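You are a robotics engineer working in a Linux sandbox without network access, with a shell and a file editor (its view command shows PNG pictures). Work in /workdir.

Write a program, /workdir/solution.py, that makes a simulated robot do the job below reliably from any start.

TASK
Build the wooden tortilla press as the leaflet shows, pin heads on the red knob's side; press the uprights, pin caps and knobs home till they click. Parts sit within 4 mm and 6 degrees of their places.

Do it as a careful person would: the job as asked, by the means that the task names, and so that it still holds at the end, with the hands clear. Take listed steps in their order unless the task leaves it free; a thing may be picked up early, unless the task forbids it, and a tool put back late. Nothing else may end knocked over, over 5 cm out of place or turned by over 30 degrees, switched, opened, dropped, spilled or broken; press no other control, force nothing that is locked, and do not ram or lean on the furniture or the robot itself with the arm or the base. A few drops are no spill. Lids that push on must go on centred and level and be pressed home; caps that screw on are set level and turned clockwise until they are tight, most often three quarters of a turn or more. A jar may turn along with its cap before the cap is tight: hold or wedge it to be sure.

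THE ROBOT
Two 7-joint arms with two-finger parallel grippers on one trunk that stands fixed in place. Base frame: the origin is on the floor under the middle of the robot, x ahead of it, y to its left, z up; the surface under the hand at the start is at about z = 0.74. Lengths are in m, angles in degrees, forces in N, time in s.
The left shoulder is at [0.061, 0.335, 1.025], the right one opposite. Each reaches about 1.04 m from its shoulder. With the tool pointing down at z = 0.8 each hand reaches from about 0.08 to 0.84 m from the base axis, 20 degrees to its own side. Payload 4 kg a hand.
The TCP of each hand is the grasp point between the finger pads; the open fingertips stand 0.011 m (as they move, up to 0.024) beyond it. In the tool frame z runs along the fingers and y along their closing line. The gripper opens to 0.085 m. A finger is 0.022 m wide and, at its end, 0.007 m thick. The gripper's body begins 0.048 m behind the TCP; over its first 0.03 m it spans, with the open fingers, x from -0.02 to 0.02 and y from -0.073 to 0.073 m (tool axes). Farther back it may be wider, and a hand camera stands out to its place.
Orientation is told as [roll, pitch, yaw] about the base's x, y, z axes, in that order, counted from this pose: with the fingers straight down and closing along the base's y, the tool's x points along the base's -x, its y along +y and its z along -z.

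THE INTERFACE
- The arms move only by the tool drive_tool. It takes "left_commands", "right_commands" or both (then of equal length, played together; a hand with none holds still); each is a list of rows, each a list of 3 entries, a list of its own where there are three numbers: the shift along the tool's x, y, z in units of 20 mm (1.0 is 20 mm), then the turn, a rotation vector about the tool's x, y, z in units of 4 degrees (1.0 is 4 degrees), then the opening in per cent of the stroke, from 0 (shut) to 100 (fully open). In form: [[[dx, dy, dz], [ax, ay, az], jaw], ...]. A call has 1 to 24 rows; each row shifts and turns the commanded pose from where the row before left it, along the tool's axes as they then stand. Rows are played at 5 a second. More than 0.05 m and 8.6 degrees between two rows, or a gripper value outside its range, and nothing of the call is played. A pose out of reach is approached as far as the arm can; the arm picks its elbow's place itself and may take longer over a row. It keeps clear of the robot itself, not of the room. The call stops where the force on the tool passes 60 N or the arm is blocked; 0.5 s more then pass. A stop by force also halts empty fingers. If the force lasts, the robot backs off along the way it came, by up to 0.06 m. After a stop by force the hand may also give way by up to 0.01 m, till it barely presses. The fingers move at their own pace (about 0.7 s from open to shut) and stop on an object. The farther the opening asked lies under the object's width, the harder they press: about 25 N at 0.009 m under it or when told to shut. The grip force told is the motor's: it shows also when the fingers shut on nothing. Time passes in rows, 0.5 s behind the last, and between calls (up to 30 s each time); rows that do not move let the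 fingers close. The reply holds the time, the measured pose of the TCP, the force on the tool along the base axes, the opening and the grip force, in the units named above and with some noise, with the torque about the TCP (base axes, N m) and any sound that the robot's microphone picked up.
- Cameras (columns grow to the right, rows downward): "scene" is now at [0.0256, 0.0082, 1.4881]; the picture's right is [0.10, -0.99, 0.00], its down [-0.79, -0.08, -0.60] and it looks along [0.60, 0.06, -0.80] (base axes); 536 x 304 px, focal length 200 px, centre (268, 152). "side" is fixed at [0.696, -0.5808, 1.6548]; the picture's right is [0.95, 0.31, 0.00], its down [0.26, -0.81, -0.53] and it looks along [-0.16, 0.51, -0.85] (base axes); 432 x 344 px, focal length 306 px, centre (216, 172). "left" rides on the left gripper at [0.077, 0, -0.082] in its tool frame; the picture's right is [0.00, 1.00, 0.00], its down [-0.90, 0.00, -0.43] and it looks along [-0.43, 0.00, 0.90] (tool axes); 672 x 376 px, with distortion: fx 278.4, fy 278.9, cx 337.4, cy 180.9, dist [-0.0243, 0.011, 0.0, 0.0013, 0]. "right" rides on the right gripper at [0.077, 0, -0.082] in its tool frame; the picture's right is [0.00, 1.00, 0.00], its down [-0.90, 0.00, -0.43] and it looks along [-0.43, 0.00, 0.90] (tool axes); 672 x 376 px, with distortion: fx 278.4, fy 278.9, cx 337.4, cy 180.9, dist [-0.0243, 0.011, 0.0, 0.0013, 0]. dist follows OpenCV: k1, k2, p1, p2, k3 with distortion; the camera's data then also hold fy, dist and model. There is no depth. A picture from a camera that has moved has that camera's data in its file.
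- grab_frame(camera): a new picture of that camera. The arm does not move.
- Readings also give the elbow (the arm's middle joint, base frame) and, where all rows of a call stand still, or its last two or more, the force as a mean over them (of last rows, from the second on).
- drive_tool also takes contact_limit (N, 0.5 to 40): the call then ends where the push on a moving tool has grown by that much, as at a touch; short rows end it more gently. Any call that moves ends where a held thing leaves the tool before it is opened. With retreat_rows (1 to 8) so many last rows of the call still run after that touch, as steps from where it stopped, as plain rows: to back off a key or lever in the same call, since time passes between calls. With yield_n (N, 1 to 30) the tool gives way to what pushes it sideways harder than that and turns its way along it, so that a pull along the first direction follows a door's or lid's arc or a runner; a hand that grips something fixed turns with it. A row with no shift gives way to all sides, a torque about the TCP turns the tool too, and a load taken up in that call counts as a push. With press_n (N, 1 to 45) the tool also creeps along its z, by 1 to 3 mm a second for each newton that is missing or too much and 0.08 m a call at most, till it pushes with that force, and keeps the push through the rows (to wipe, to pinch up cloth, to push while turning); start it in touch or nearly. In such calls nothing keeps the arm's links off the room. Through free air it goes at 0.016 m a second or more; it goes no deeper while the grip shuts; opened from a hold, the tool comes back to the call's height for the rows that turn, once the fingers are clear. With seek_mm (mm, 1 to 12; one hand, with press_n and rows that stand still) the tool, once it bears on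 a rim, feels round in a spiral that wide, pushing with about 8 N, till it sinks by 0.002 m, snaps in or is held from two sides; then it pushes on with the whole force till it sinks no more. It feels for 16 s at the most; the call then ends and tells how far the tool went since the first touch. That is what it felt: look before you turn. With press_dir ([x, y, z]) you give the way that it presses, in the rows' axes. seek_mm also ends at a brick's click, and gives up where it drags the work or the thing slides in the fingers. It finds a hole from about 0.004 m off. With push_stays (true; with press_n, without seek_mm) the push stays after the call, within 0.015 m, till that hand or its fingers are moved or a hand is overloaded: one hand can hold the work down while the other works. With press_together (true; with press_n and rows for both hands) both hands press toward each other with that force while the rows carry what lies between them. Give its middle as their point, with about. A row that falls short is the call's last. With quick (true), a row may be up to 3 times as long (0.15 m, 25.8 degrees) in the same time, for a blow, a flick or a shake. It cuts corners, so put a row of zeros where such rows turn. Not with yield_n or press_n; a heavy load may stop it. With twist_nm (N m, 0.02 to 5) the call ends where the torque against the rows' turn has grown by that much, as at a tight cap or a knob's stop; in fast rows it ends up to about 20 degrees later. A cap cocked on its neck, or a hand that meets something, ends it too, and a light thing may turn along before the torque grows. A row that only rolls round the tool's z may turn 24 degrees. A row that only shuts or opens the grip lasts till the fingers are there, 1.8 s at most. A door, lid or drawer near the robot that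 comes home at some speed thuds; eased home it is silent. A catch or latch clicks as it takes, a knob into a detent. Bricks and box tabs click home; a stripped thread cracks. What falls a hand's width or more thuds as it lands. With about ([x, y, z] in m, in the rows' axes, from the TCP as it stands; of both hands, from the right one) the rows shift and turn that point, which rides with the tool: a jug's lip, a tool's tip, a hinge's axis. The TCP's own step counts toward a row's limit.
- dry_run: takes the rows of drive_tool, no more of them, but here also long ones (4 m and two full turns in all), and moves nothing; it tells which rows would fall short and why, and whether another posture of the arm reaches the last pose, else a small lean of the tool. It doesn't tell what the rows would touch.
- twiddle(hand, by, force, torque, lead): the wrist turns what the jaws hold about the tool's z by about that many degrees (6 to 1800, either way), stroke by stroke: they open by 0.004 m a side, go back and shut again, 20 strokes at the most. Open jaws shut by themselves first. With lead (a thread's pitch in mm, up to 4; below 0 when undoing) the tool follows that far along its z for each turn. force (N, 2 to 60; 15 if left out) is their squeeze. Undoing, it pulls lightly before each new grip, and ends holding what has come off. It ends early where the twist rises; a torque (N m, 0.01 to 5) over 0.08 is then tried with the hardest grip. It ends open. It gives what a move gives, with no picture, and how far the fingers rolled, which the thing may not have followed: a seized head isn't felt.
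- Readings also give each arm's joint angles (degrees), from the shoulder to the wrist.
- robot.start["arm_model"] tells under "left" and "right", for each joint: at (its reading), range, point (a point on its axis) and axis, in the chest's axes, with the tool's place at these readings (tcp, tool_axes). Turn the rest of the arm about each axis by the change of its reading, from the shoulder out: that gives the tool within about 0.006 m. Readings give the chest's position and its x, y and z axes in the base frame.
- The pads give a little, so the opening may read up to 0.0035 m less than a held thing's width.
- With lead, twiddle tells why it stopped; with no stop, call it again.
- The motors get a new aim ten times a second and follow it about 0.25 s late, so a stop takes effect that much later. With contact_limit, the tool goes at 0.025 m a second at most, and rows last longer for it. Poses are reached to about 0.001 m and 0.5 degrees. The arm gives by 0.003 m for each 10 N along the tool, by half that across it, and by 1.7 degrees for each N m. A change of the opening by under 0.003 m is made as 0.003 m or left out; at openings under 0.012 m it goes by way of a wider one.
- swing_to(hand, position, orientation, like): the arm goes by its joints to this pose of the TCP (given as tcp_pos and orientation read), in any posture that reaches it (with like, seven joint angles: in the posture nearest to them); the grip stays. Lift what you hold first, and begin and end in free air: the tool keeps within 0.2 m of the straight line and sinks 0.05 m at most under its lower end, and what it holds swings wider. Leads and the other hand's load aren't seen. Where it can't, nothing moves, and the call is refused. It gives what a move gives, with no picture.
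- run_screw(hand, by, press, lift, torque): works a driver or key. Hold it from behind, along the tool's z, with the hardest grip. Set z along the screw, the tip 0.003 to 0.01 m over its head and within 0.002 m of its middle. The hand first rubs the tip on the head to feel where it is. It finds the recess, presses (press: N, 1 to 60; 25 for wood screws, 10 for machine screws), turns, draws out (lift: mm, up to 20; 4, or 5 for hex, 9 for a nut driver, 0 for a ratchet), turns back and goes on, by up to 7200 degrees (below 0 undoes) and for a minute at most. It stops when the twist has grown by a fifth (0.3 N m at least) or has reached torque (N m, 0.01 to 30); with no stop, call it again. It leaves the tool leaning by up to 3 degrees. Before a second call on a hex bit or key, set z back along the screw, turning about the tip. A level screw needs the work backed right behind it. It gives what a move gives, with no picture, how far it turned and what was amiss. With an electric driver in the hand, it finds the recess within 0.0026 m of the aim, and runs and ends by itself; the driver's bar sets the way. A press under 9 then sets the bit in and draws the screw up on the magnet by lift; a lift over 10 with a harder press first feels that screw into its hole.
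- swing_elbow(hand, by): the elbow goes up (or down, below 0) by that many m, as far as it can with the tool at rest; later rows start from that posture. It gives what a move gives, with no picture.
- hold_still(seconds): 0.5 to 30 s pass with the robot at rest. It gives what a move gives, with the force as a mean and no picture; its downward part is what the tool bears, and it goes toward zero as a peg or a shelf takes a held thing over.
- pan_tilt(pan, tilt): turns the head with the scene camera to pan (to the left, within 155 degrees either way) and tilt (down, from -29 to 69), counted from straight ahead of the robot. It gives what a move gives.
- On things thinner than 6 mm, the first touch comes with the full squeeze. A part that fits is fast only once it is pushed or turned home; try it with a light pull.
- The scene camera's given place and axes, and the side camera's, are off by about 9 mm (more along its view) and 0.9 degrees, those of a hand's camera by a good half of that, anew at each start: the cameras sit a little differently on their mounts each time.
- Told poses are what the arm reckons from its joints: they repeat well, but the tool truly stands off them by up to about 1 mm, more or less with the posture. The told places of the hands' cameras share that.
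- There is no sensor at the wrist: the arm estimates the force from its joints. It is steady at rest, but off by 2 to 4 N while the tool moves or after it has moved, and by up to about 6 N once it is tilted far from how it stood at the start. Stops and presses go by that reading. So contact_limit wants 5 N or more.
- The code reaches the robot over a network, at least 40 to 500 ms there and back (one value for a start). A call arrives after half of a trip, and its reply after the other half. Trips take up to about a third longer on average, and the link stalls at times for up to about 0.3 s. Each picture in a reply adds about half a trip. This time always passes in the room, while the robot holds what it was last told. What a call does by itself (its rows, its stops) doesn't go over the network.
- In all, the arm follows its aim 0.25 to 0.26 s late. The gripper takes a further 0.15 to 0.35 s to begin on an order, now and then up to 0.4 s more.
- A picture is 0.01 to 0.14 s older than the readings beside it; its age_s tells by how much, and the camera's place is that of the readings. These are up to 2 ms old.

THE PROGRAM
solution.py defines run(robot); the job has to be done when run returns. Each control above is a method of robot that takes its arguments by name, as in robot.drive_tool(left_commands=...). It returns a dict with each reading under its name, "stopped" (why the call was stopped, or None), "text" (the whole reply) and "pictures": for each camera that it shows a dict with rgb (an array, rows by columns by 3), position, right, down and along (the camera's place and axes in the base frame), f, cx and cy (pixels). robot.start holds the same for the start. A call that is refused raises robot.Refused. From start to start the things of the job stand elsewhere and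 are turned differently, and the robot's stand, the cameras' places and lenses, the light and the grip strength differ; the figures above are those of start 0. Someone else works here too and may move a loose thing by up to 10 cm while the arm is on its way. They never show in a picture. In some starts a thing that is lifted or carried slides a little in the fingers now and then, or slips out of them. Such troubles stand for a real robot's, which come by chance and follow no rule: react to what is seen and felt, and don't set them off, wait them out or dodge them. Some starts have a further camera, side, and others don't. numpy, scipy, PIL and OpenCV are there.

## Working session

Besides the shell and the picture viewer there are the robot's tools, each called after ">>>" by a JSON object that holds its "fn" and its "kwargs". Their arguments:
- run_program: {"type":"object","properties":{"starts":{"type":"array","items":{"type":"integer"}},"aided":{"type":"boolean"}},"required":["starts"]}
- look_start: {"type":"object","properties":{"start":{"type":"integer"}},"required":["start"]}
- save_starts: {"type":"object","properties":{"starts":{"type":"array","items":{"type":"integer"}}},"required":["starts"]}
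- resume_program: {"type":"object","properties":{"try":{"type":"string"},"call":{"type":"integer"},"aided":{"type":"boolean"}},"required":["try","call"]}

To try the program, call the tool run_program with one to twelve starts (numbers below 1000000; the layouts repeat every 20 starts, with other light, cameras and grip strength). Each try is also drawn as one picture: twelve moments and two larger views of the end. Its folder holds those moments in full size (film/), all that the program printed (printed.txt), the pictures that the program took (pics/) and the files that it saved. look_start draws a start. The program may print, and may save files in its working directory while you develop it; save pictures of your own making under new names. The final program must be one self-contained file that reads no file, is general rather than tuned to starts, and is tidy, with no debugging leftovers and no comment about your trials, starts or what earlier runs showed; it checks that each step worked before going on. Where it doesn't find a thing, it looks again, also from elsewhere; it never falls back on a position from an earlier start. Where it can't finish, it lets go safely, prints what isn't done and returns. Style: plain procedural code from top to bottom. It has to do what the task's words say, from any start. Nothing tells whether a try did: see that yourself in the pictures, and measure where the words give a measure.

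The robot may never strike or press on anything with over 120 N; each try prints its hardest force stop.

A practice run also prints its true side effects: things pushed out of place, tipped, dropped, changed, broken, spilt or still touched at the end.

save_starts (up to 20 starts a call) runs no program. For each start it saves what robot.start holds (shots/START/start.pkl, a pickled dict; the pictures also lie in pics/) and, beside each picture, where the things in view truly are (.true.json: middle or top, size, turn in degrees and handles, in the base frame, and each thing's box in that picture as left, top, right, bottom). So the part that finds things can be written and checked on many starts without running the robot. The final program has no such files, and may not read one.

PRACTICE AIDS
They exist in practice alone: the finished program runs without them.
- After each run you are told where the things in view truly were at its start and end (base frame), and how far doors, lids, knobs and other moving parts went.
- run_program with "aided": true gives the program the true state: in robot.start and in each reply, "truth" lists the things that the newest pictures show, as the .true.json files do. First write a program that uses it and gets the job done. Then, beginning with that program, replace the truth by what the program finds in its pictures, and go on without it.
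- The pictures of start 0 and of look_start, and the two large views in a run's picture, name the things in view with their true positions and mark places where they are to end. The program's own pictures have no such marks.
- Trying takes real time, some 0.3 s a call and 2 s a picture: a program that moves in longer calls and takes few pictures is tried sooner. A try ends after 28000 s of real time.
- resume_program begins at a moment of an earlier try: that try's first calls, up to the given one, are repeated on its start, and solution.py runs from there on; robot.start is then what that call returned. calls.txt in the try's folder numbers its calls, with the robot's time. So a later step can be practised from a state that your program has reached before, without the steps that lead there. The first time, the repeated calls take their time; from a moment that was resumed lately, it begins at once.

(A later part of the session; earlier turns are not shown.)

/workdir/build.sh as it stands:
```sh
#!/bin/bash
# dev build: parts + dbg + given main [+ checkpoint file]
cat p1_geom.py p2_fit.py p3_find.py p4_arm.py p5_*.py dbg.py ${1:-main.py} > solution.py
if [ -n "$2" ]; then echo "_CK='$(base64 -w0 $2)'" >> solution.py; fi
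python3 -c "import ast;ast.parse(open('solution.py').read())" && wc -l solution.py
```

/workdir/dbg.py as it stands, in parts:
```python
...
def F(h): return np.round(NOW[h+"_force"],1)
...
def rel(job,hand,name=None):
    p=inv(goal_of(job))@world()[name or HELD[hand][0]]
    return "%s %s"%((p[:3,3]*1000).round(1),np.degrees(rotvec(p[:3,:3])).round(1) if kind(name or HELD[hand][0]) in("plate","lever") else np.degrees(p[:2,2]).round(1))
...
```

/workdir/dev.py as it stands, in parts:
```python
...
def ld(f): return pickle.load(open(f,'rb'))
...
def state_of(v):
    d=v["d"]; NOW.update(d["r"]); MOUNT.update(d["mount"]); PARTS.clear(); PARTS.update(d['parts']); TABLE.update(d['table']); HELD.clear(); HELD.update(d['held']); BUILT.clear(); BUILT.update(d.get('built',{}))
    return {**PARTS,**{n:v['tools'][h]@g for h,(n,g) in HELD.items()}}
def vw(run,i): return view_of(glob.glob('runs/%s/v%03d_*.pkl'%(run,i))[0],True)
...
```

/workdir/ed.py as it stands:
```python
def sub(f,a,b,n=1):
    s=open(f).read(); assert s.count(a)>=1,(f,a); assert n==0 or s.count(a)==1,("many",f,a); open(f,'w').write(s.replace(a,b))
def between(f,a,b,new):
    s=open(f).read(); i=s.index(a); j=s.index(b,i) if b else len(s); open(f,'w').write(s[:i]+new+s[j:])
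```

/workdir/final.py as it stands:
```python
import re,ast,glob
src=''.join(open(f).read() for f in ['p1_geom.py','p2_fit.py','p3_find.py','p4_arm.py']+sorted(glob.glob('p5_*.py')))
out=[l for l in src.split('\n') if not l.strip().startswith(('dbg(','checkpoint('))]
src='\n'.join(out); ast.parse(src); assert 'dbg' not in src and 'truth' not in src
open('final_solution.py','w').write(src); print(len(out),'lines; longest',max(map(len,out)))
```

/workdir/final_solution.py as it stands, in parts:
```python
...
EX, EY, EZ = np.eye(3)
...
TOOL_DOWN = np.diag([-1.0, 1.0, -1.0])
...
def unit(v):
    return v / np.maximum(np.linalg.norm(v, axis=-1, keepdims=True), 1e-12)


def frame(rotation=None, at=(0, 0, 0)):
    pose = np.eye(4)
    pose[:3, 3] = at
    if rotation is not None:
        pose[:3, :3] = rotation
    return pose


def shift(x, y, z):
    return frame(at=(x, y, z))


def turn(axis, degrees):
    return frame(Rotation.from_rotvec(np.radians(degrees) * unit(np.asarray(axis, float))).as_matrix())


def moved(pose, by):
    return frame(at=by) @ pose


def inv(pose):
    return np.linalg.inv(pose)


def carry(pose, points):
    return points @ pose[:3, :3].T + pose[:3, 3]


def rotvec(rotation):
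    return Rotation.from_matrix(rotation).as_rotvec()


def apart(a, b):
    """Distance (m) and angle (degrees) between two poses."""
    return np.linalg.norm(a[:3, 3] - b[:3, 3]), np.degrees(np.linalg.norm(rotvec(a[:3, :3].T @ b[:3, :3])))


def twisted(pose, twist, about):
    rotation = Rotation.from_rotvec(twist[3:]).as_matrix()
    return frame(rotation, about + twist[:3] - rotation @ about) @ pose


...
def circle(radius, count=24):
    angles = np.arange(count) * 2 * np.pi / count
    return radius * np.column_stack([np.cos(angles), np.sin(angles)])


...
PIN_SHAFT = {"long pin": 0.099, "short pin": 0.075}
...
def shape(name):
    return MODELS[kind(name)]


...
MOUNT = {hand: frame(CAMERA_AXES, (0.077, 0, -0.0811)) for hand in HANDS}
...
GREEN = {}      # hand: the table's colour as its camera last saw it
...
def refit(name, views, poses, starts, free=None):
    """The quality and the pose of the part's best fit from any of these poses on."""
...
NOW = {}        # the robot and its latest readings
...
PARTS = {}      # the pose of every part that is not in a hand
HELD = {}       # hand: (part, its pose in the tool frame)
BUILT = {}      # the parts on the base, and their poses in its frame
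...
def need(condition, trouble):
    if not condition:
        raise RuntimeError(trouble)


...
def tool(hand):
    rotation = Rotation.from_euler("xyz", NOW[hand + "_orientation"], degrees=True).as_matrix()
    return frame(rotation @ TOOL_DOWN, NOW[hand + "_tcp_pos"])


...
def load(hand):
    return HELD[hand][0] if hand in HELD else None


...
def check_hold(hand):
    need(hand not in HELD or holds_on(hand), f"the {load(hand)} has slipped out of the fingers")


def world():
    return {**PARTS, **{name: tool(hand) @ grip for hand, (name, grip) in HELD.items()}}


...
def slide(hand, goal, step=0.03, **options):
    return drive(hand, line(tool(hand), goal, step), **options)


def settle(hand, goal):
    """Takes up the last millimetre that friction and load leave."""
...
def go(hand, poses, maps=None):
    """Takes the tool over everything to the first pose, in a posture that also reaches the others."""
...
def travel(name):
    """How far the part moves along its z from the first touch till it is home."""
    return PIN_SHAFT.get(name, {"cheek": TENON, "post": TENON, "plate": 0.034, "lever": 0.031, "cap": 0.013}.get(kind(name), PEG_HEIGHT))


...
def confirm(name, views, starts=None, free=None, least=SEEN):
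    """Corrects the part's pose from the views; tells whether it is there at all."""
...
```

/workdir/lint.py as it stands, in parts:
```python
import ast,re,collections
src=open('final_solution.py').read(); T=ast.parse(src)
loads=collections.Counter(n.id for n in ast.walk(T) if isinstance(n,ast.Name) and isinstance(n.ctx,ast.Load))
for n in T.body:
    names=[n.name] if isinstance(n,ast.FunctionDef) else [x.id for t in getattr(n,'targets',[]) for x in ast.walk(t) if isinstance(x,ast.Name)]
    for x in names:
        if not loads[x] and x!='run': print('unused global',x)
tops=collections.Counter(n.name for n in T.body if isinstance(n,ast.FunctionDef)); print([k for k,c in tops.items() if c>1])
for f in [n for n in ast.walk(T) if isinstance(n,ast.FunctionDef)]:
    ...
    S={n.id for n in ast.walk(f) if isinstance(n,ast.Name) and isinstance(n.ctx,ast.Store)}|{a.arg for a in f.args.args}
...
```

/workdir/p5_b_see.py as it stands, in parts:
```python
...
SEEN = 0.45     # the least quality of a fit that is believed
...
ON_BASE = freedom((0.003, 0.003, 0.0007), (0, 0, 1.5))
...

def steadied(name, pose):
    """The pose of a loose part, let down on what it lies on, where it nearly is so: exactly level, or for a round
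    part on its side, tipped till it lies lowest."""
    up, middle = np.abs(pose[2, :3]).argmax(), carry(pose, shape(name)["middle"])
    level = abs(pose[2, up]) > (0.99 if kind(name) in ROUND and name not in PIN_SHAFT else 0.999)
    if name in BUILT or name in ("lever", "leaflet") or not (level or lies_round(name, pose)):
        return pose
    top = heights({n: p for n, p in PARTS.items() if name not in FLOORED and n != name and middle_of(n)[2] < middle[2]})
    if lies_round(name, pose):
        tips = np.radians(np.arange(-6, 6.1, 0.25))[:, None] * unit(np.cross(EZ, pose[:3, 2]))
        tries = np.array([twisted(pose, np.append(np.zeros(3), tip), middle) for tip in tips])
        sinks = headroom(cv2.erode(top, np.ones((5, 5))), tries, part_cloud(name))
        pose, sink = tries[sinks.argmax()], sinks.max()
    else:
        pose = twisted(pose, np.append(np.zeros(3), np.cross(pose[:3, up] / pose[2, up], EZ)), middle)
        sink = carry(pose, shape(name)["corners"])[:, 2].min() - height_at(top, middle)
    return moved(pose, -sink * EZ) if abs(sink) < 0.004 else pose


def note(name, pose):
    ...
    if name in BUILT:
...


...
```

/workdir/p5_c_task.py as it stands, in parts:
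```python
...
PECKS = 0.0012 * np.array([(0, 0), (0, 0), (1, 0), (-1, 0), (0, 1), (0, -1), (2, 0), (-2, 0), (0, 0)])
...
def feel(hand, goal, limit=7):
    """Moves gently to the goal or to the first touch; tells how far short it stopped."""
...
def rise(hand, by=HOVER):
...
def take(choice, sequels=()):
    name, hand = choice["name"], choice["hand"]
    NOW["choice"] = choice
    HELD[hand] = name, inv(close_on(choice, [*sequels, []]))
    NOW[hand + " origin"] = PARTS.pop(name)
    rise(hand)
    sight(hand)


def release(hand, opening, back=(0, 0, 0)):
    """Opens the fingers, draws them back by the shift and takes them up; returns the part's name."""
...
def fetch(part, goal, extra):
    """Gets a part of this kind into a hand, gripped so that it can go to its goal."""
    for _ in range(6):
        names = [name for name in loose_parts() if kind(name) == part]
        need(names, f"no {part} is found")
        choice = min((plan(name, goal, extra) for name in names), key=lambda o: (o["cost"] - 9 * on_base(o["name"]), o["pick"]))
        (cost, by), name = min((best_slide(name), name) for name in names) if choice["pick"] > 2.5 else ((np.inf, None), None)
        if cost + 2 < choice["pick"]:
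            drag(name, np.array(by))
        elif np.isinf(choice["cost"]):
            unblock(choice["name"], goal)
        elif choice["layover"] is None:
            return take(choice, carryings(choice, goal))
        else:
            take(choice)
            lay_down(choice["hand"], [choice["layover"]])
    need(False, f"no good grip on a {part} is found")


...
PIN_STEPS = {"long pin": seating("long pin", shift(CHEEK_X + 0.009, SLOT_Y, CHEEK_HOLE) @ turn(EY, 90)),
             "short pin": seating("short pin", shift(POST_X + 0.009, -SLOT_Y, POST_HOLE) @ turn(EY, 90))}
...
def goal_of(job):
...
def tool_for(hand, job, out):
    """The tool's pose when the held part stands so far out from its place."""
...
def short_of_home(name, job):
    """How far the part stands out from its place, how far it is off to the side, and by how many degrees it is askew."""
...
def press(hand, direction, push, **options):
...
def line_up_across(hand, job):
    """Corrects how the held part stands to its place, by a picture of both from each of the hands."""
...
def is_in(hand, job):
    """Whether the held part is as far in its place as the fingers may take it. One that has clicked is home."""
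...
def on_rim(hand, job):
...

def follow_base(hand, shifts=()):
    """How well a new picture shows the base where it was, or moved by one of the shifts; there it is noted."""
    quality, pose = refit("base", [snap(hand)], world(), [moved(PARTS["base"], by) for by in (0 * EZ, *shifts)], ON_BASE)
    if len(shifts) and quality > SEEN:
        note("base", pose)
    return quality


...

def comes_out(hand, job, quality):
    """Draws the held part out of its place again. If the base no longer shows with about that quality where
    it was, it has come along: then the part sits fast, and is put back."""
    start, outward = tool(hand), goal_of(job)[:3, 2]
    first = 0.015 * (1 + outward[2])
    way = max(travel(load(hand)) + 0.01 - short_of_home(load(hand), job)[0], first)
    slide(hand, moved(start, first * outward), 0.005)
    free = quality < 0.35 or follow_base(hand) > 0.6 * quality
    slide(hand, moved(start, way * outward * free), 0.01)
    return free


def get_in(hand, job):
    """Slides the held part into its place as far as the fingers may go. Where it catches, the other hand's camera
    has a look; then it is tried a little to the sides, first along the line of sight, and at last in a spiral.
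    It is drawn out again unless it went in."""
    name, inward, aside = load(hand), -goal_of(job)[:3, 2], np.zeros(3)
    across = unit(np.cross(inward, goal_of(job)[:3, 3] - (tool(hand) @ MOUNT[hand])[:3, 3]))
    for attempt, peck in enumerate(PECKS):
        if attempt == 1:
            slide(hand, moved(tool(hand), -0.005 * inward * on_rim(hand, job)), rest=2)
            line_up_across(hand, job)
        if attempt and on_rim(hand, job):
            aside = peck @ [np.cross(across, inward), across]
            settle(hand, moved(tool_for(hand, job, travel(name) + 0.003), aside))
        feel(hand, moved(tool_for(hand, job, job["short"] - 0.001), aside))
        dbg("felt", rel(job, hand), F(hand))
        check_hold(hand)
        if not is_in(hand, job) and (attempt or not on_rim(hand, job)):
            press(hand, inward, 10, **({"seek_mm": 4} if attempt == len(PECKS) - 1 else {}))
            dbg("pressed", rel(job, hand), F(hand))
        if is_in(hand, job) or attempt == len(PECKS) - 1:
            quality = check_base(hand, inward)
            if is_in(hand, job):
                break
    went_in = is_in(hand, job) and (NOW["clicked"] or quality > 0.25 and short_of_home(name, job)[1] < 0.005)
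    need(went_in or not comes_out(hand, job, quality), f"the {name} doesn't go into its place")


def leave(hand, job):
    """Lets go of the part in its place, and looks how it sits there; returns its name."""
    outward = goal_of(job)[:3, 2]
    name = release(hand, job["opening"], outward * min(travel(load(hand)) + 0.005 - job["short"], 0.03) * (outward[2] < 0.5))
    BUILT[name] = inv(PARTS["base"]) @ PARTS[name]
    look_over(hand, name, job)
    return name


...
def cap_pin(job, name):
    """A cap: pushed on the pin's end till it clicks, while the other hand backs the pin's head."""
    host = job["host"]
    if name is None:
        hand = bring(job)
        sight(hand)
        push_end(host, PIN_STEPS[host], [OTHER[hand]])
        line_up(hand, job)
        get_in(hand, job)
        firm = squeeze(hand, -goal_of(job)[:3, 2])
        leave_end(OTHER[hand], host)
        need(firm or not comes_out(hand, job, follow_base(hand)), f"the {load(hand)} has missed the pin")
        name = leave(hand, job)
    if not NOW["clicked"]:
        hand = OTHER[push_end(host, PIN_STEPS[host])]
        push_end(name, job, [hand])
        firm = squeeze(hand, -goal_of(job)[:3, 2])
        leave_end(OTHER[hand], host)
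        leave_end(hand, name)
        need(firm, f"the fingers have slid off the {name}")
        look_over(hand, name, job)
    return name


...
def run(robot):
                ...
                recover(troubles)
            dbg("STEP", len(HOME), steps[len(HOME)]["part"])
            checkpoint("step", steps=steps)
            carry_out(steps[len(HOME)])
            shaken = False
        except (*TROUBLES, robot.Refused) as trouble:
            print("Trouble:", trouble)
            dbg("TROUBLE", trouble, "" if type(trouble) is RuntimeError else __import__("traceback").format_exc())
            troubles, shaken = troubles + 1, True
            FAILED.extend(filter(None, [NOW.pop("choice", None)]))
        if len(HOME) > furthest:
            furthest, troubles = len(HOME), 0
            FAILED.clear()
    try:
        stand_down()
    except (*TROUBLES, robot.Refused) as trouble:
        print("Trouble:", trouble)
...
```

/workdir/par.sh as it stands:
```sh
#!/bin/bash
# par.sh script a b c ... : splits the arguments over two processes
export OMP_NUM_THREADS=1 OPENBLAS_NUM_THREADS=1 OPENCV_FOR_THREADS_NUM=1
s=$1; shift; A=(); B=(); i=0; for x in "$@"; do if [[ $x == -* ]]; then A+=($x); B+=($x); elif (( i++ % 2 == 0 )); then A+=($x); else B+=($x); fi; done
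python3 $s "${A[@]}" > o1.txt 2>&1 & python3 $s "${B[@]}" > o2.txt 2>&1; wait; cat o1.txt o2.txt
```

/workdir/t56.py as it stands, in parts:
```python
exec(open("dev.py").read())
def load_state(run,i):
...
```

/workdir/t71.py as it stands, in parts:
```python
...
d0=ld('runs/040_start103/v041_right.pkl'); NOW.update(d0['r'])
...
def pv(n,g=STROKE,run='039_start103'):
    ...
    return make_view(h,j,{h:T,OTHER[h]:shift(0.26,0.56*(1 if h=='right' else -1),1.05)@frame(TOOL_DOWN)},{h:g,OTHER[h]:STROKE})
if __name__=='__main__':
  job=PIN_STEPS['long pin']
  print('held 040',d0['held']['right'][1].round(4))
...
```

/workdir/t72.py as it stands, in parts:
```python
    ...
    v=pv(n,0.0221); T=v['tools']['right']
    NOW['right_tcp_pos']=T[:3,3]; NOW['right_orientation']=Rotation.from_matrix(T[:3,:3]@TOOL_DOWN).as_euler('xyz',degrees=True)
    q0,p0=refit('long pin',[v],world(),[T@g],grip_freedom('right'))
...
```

```bash
cd /workdir && cat ed.py && cat > e.py <<'E'
from ed import *
f='p5_c_task.py'
between(f,'def follow_base(hand, shifts=()):','def comes_out(','''def base_shows(hand):
    """How well a new picture shows the base where it was."""
    return refit("base", [snap(hand)], world(), [PARTS["base"]], ON_BASE)[0]


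def follow_base(hand, job):
    """How well a new picture shows the base after a part was pushed at it. It is followed if it has slid or swung."""
    view, was, (inward, spot) = snap(hand), PARTS["base"], goal_of(job)[:3, 2:].T * [(-1, -1, 0), (1, 1, 1)]
    quality, pose = refit("base", [view], world(), [was], ON_BASE)
    dbg("base check", quality)
    if quality < SEEN:
        shifts = [0 * EZ, *np.column_stack([circle(0.009, 6), np.zeros(6)]), *np.outer((0.012, 0.024, 0.036, 0.05), inward)]
        twists = [np.append(by, swing * np.cross(spot - was[:3, 3], by) * EZ) for by in shifts for swing in (0, 30)]
        quality, pose = refit("base", [view], world(), [twisted(was, twist, spot) for twist in twists], ON_BASE)
    if quality > SEEN and np.linalg.norm(carry(pose @ inv(was), spot) - spot) > 0.004:
        note("base", pose)
        dbg("base followed", quality, (carry(pose @ inv(was), spot) - spot) * 1000, truth_of("base"))
    return quality


''')
sub(f,'free = quality < 0.35 or follow_base(hand) > 0.6 * quality','free = quality < 0.35 or base_shows(hand) > 0.6 * quality')
sub(f,'comes_out(hand, job, follow_base(hand))','comes_out(hand, job, base_shows(hand))')
between(f,'def get_in(hand, job):','def leave(hand, job):','''def lead_in(hand, job, aside):
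    """Moves the held part gently towards home. The base may slide before a touch is felt, so a pin goes by stages,
    with a look at the base after each. Tells whether that has stayed."""
    name, was = load(hand), PARTS["base"]
    for out in np.arange(short_of_home(name, job)[0] - 0.025, job["short"] + 0.01, -0.025) if name in PIN_SHAFT else ():
        caught = feel(hand, moved(tool_for(hand, job, out), aside)) > 0.003
        follow_base(hand, job)
        stayed = np.allclose(was, PARTS["base"])
        if caught or not stayed:
            return stayed
    feel(hand, moved(tool_for(hand, job, job["short"] - 0.001), aside))
    return True


def get_in(hand, job):
    """Slides the held part into its place as far as the fingers may go. Where it catches, the other hand's camera
    has a look; then it is tried a little to the sides, first along the line of sight, and at last in a spiral.
    It is drawn out again unless it went in."""
    name, inward, aside = load(hand), -goal_of(job)[:3, 2], np.zeros(3)
    across = unit(np.cross(inward, goal_of(job)[:3, 3] - (tool(hand) @ MOUNT[hand])[:3, 3]))
    for attempt, peck in enumerate(PECKS):
        if attempt == 1:
            slide(hand, moved(tool(hand), -0.005 * inward * on_rim(hand, job)), rest=2)
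            line_up_across(hand, job)
        if attempt and on_rim(hand, job):
            aside = peck @ [np.cross(across, inward), across]
            settle(hand, moved(tool_for(hand, job, travel(name) + 0.003), aside))
        stayed = lead_in(hand, job, aside)
        last = attempt == len(PECKS) - 1 or attempt > 0 and not stayed
        dbg("felt", rel(job, hand), F(hand), stayed)
        check_hold(hand)
        if stayed and not is_in(hand, job) and (attempt or not on_rim(hand, job)):
            press(hand, inward, 10, **({"seek_mm": 4} if last else {}))
            dbg("pressed", rel(job, hand), F(hand))
        if is_in(hand, job) or last:
            quality = follow_base(hand, job)
            if is_in(hand, job) or last:
                break
    went_in = is_in(hand, job) and (NOW["clicked"] or quality > 0.25 and short_of_home(name, job)[1] < 0.005)
    need(went_in or not comes_out(hand, job, quality), f"the {name} doesn't go into its place")


''')
sub(f,'''    NOW[hand + " origin"] = PARTS.pop(name)
    rise(hand)
''','''    NOW[hand + " origin"] = origin = PARTS.pop(name)
    if threaded(name, origin):
        slide(hand, moved(tool(hand), (threaded(name, origin) + 0.008) * origin[:3, 2]), 0.005)
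    rise(hand)
''')
sub(f,'''        need(names, f"no {part} is found")
''','''        if not names:
            raise LookupError(f"no {part} is found")
''')
sub(f,'troubles, shaken = troubles + 1, True','troubles, shaken = troubles + (2 if isinstance(trouble, LookupError) else 1), True')
f='p5_b_see.py'
sub(f,'''def steadied(name, pose):''','''def threaded(name, pose):
    """How far a pin reaches into the holes of its uprights; 0 for one that lies loose, and for other parts."""
    if name not in PIN_SHAFT:
        return 0
    tip = carry(inv(goal_of(PIN_STEPS[name])) @ pose, -PIN_SHAFT[name] * EZ)
    return -tip[2] * (np.linalg.norm(tip[:2]) < 0.011 and -PIN_SHAFT[name] - 0.005 < tip[2] < 0)


def steadied(name, pose):''')
sub(f,'''if name in BUILT or name in ("lever", "leaflet") or not''','''if name in BUILT or name in ("lever", "leaflet") or threaded(name, pose) or not''')
E
python3 e.py; grep -n "follow_base\|check_base\|base_shows" p5_*.py; python3 final.py; python3 lint.py
cat > t75.py <<'E'
"follow_base on the stored base checks"
from dev import *
import re
def dbg(*a):
    if a[0]=='base check': Q.append(a[1])
def truth_of(n): return ''
for d in sys.argv[1:]:
    GREEN.update(ld(sorted(glob.glob(d+'/ck*.pkl'))[0])['GREEN'])
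    calls={ld(f)['call']:int(f.split('/v')[-1][:3]) for f in glob.glob(d+'/v*.pkl')}
    for m in re.finditer(r'\[(\d+) [^\]]*\] base check ([\d.]+)',open(d+'/log.txt').read()):
        k=calls[int(m.group(1))]; v=vw(d[5:],k); W=state_of(v); h=v['hand']; n=load(h)
        job={'host':'base','seat':inv(PARTS['base'])@W[n]} if n not in PIN_SHAFT else PIN_STEPS[n]
        snap=lambda hand:v; Q=[]; was=PARTS['base']; t=time.time(); q=follow_base(h,job)
        T=[x for x in v['d']['r']['truth'] if x['name']=='tortilla press base']
        err=lambda p:'%.1f'%(1000*np.linalg.norm(carry(p,shape('base')['middle'])-T[0]['centre'])) if T else '?'
        if Q[0]<SEEN or not np.allclose(was,PARTS['base']): print(d[5:],k,n,'%.2f -> %.2f'%(Q[0],q),'NOTED' if not np.allclose(was,PARTS['base']) else '',err(was),err(PARTS['base']),'%.1fs'%(time.time()-t),flush=True)
E
timeout 400 ./par.sh t75.py runs/03[4678]_start*
```

```text
def sub(f,a,b,n=1):
    s=open(f).read(); assert s.count(a)>=1,(f,a); assert n==0 or s.count(a)==1,("many",f,a); open(f,'w').write(s.replace(a,b))
def between(f,a,b,new):
    s=open(f).read(); i=s.index(a); j=s.index(b,i) if b else len(s); open(f,'w').write(s[:i]+new+s[j:])
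p5_c_task.py:422:def base_shows(hand):
p5_c_task.py:427:def follow_base(hand, job):
p5_c_task.py:449:    free = quality < 0.35 or base_shows(hand) > 0.6 * quality
p5_c_task.py:460:        follow_base(hand, job)
p5_c_task.py:489:            quality = follow_base(hand, job)
p5_c_task.py:638:        need(firm or not comes_out(hand, job, base_shows(hand)), f"the {load(hand)} has missed the pin")
2524 lines; longest 140
[]
shadows follow_base swing
0 triple blanks
Traceback (most recent call last):
  File "/workdir/t75.py", line 13, in <module>
    snap=lambda hand:v; Q=[]; was=PARTS['base']; t=time.time(); q=follow_base(h,job)
                                                                  ~~~~~~~~~~~^^^^^^^
  File "p5_c_task.py", line 429, in follow_base
    view, was, (inward, spot) = snap(hand), PARTS["base"], goal_of(job)[:3, 2:].T * [(-1, -1, 0), (1, 1, 1)]
                                ~~~~^^^^^^
  File "p4_arm.py", line 61, in snap
    drive(hand, [], rest=1)
    ~~~~~^^^^^^^^^^^^^^^^^^
  File "p4_arm.py", line 285, in drive
    if act("drive_tool", **{hand + "_commands": rows[k:k + 24]}, **options)["stopped"]:
       ~~~^^^^^^^^^^^^^^^^^^^^^^^^^^^^^^^^^^^^^^^^^^^^^^^^^^^^^^^^^^^^^^^^^
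  File "p4_arm.py", line 21, in act
    NOW.update(getattr(NOW["robot"], control)(**arguments))
                       ~~~^^^^^^^^^
KeyError: 'robot'
Traceback (most recent call last):
  File "/workdir/t75.py", line 13, in <module>
    snap=lambda hand:v; Q=[]; was=PARTS['base']; t=time.time(); q=follow_base(h,job)
                                                                  ~~~~~~~~~~~^^^^^^^
  File "p5_c_task.py", line 429, in follow_base
    view, was, (inward, spot) = snap(hand), PARTS["base"], goal_of(job)[:3, 2:].T * [(-1, -1, 0), (1, 1, 1)]
                                ~~~~^^^^^^
  File "p4_arm.py", line 61, in snap
    drive(hand, [], rest=1)
    ~~~~~^^^^^^^^^^^^^^^^^^
  File "p4_arm.py", line 285, in drive
    if act("drive_tool", **{hand + "_commands": rows[k:k + 24]}, **options)["stopped"]:
       ~~~^^^^^^^^^^^^^^^^^^^^^^^^^^^^^^^^^^^^^^^^^^^^^^^^^^^^^^^^^^^^^^^^^
  File "p4_arm.py", line 21, in act
    NOW.update(getattr(NOW["robot"], control)(**arguments))
                       ~~~^^^^^^^^^
KeyError: 'robot'
```

```bash
cd /workdir && cat > e.py <<'E'
from ed import *
f='p5_c_task.py'
sub(f,'''    view, was, (inward, spot) = snap(hand), PARTS["base"], goal_of(job)[:3, 2:].T * [(-1, -1, 0), (1, 1, 1)]
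''','''    view, was, spot, inward = snap(hand), PARTS["base"], goal_of(job)[:3, 3], goal_of(job)[:3, 2] * (-1, -1, 0)
''')
sub(f,"np.append(by, swing * np.cross(spot - was[:3, 3], by) * EZ) for by in shifts for swing in (0, 30)]","np.append(by, veer * np.cross(spot - was[:3, 3], by) * EZ) for by in shifts for veer in (0, 30)]")
E
python3 e.py; sed -i 's/^from dev import \*/exec(open("dev.py").read())/' t75.py; timeout 400 ./par.sh t75.py runs/03[4678]_start*; cat > t76.py <<'E'
exec(open('t71.py').read().split("if __name__")[0].replace('from dev import *','exec(open("dev.py").read())'))
def dbg(*a): print(*a)
def truth_of(n): return ''
job=PIN_STEPS['long pin']; PARTS.pop('long pin'); confirm('base',[pv(320,0.0221)],free=ON_BASE)
v=pv(327,0.0221); T=v['tools']['right']; NOW['right_tcp_pos']=T[:3,3]; NOW['right_orientation']=Rotation.from_matrix(T[:3,:3]@TOOL_DOWN).as_euler('xyz',degrees=True)
HELD['right']=d0['held']['right']; snap=lambda h:v; B=PARTS['base']; print(follow_base('right',job),apart(B,PARTS['base']))
E
python3 t76.py
```

```text
036_start202 52 long pin 0.74 -> 0.74 NOTED 2.5 0.5 0.3s
036_start210 44 long pin 0.18 -> 0.20  54.6 54.6 2.6s
038_start228 78 long pin 0.05 -> 0.18  57.3 57.3 3.0s
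038_start228 133 cap 1 0.44 -> 0.62 NOTED 1.2 10.3 2.9s
038_start232 84 lever 0.39 -> 0.43  1.1 1.1 3.9s
036_start207 71 post 1 0.44 -> 0.44  0.8 0.8 2.5s
037_start215 80 post 2 0.43 -> 0.44  0.6 0.6 2.5s
038_start225 83 lever 0.44 -> 0.44  1.8 1.8 2.6s
038_start225 89 short pin 0.44 -> 0.57 NOTED 7.2 2.3 4.8s
038_start235 43 long pin 0.44 -> 0.61 NOTED 3.7 0.3 2.9s
confirm base 0.6593617839292579 [2.7 0.3]
base check 0.16808643399785161
base followed 0.5345652532585381 [ -8.4579 -54.818    0.1093] 
0.5345652532585381 (np.float64(0.03718954572750487), np.float64(9.522992097639934))
```

```bash
cd /workdir && cat > e.py <<'E'
from ed import *
f='p5_c_task.py'
sub(f,'''    if quality < SEEN:
        shifts = [0 * EZ''','''    if quality < (SEEN if job["part"] in PIN_SHAFT else 0.3):
        shifts = [0 * EZ''')
E
python3 e.py; cat > t77.py <<'E'
exec(open("dev.py").read())
for run,k in (('036_start210',44),('038_start228',78),('038_start225',89),('038_start235',43)):
    v=vw(run,k); W=state_of(v); n=load(v['hand']); T=[x for x in v['d']['r']['truth'] if x['name']=='tortilla press base'][0]
    B=frame(at=np.array(T['centre'])+(0,0,0.016))@turn(EZ,T['yaw']); spot=goal_of(PIN_STEPS[n])[:3,3]; was=PARTS['base']
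    by=carry(B@inv(was),spot)-spot; inward=-goal_of(PIN_STEPS[n])[:3,2]; yaw=rotvec((B@inv(was))[:3,:3])[2]
    print(run,by*1000,by@inward*1000,np.degrees(yaw),yaw/np.cross(spot-was[:3,3],by)[2], refit('base',[v],W,[B],ON_BASE)[0])
E
python3 t77.py; grep -n "STEP 3" -A 32 runs/036_start210/log.txt | cut -c1-170 | head -40
```

```text
036_start210 [ 1.6229 86.5036 -0.0755] 86.50742267535547 16.144556253181065 29.424531623544713 0.720969794387516
038_start228 [  9.4101 -89.5388   0.1763] 89.99844206835908 16.43887791922753 28.675966650883925 0.7181971534001054
038_start225 [-0.9513 12.7361  1.1591] 12.560672940712077 -2.8438853811043994 34.152632133826195 0.5705147153565717
038_start235 [0.3152 6.2221 0.4036] 6.229811752447228 1.4119339051027204 36.08645775884764 0.6202998384663649
124:[241 413s/77] STEP 3 long pin
125-[241 413s/77] CHECKPOINT step
126-[241 413s/78] take long pin right cost 1.4473 lean 38 38 open 0.036 False
127-[248 427s/78] confirm long pin 0.7714 [1.3 0.3]
128-[248 427s/78] sight 40 long pin err [0.4 0.2 0.7] tilt 0/180 
129-[256 439s/78] shut 0.0215 26.3 [2.3 0.9 1.5]
130-[259 441s/79] grip long pin 0.7656 [-0.7  0.5 -0.2] [ 0.1  0.1 -0.1]
131-[259 441s/79] sight 41  long pin err [0.5 0.3 1.2] tilt 0/180
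132-[259 441s/79] bring long pin 1.3645 0.026 53
133-[263 448s/79] grip long pin 0.6984 [0.3 0.  0.1] [ 0.  -0.2 -0. ]
134-[263 448s/79] confirm base 0.7061 [0.8 0.1]
135-[263 448s/79] sight 42 base err [0. 0. 0.] tilt 0/0 long pin err [ 0.9 -0.7  4.3] tilt 89/94
136-[271 457s/79] grip long pin 0.6045 [ 0.2  0.1 -0. ] [ 0.1 -0.2 -0.1]
137-[271 457s/79] sight 43  long pin err [ 1.3 -0.8  4.5] tilt 89/94
138-[271 457s/79] confirm base 0.7169 [0.3 0. ]
139-[275 466s/79] felt [ 0.9  1.  13.8] [-0. -0.] [-1.8 -4.   0.7]
140-[277 467s/80] base check 0.1759
141-[279 469s/81] base followed 0.1772 base err [  6.1 -54.2   0.1] tilt 0/0
142-[281 474s/81] TROUBLE the long pin doesn't go into its place 
143-[297 495s/83] confirm base 0.1219 [0.5 0.2]
144-[297 495s/89] confirm base 0.8313 [54.8 16.1]
145-[297 495s/89] STEP 2 plate
146-[297 495s/89] CHECKPOINT step
147-[304 514s/89] grip long pin 0.3748 [ 0.4 -0.2 -0.3] [ 0.1 -0.6 -0.1]
148-[304 514s/90] grip again long pin 0.7565 [-0.6 -0.1  3.1] [-0.2 -5.5  0.2]
149-[311 525s/92] grip across long pin 0.7993 [ 1.  -0.   1.8] [-0.3 -6.1  0.2] 50
150-[316 533s/92] confirm long pin 0.5301 [1.5 0.4]
151-[316 533s/92] sight 51 long pin err [-0.9  0.2  0. ] tilt 86/94 
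152:[316 533s/92] STEP 3 long pin
153-[316 533s/92] CHECKPOINT step
154-[316 533s/92] take long pin right cost 2.3534 lean 60 26 open 0.036 False
155-[322 549s/97] confirm long pin 0.5212 [1.1 0. ]
156-[322 549s/97] sight 52 long pin err [ 0.2 -0.1 -0.1] tilt 86/94 
157-[329 560s/97] shut 0.0215 26.0 [0.8 0.4 1.6]
158-[332 562s/97] grip long pin 0.5683 [-0.2  0.4  0.2] [ 0.1 -0.3  0.2]
159-[332 562s/98] sight 53  long pin err [ 1.3 -0.5  0.2] tilt 85/94
160-[332 562s/98] bring long pin 1.9787 0.0246 30
161-[337 575s/98] grip long pin 0.5173 [0.5 0.2 0.1] [ 0.  -0.9  0.1]
162-[337 575s/99] grip again long pin 0.6348 [ 2.9  0.1 -2.6] [ 0.  -1.6  0. ]
163-[344 590s/101] grip across long pin 0.6071 [ 0.5 -0.3  0. ] [-0.   0.1  0. ] 55
```

```bash
cd /workdir && cat > main_jam.py <<'E'
MOST_TROUBLES = 5
_lu, _la, _rec, _DONE, _BLIND = line_up, look_across, recover, set(), []
def look_across(hand):
    return None if _BLIND else _la(hand)
def recover(t):
    _BLIND.clear(); _rec(t)
def line_up(hand, job):
    _BLIND.clear()
    _lu(hand, job)
    name = load(hand)
    if name in PIN_SHAFT and name not in _DONE:
        _DONE.add(name)
        rng = np.random.default_rng(int(abs(tool(hand)[1, 3]) * 1e6))
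        a, mode = rng.choice([-4.5, -3, 3, 4.5]), rng.choice(["blind", "across", "across", "threaded"])
        dbg("TEST", name, mode, a)
        if mode == "threaded":
            feel(hand, tool_for(hand, job, travel(name) - 0.023))
            release(hand, job["opening"], goal_of(job)[:3, 2] * 0.03)
            note(name, goal_of(job) @ shift(0, 0, 0.011))
            BUILT[name] = inv(PARTS["base"]) @ PARTS[name]
            need(False, "test: left half way")
        g = HELD[hand][1]; pads = frame(at=carry(g, (0, 0, 0.006)))
        HELD[hand] = name, pads @ turn(EY, a) @ inv(pads) @ g
        settle(hand, tool_for(hand, job, travel(name) + 0.003))
        if mode == "blind": _BLIND.append(1)
E
python3 final.py; python3 lint.py; ./build.sh main_jam.py; timeout 200 ./par.sh fake.py 0 3 | tail -6
```

```text
2524 lines; longest 140
[]
0 triple blanks
2657 solution.py
    if quality > SEEN and np.linalg.norm(carry(pose @ inv(was), spot) - spot) > 0.004:
                                               ~~~~~^~~~~~~~~~
ValueError: matmul: Input operand 0 does not have enough dimensions (has 0, gufunc core with signature (n?,k),(k,m?)->(n?,m?) requires 1)

Not done: cheek, cheek, plate, long pin, cap, red knob, post, post, lever, short pin, cap, green knob
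  t=246 cpu=14 calls=127 swings=4/1 | lch:0.5 DRAG rch:2.8 | refused
```

```bash
cd /workdir && grep -n "refit" fake.py; sed -i 's/^def refit(\(.*\)):.*$/def refit(name,views,poses,starts,free=None): return 0.8,starts[0]/; s/^refit=lambda.*$/refit=lambda name,views,poses,starts,free=None:(0.8,starts[0])/' fake.py; grep -n "refit" fake.py; timeout 300 ./par.sh fake.py 0 3 | tail -6
```

```text
68:def refit(*a,**k): return 1,None
68:def refit(name,views,poses,starts,free=None): return 0.8,starts[0]
The press is built.
  t=624 cpu=36 calls=350 swings=5/0 | lba:0.2 rch:1.0 lch:1.5 lpl:0.4 rlo:1.6 lca:3.1 rre:0.3 rpo:0.3 DRAG rpo:1.9L rpo:0.6 rle:1.0 rsh:1.1 lca:2.8 rgr:0.2 | refused
START 3     drag cheek 1 [ 0.022 -0.013  0.   ]
    drag post 2 [0.025 0.    0.   ]
The press is built.
  t=620 cpu=61 calls=356 swings=1/0 | lch:0.5 DRAG lch:2.6L lch:0.9 lpl:0.6 rlo:1.7 rca:5.2L rca:3.6 lre:0.2 rpo:0.3 DRAG rpo:1.2 lle:0.5 lsh:1.2 rca:2.8 lgr:0.3
```

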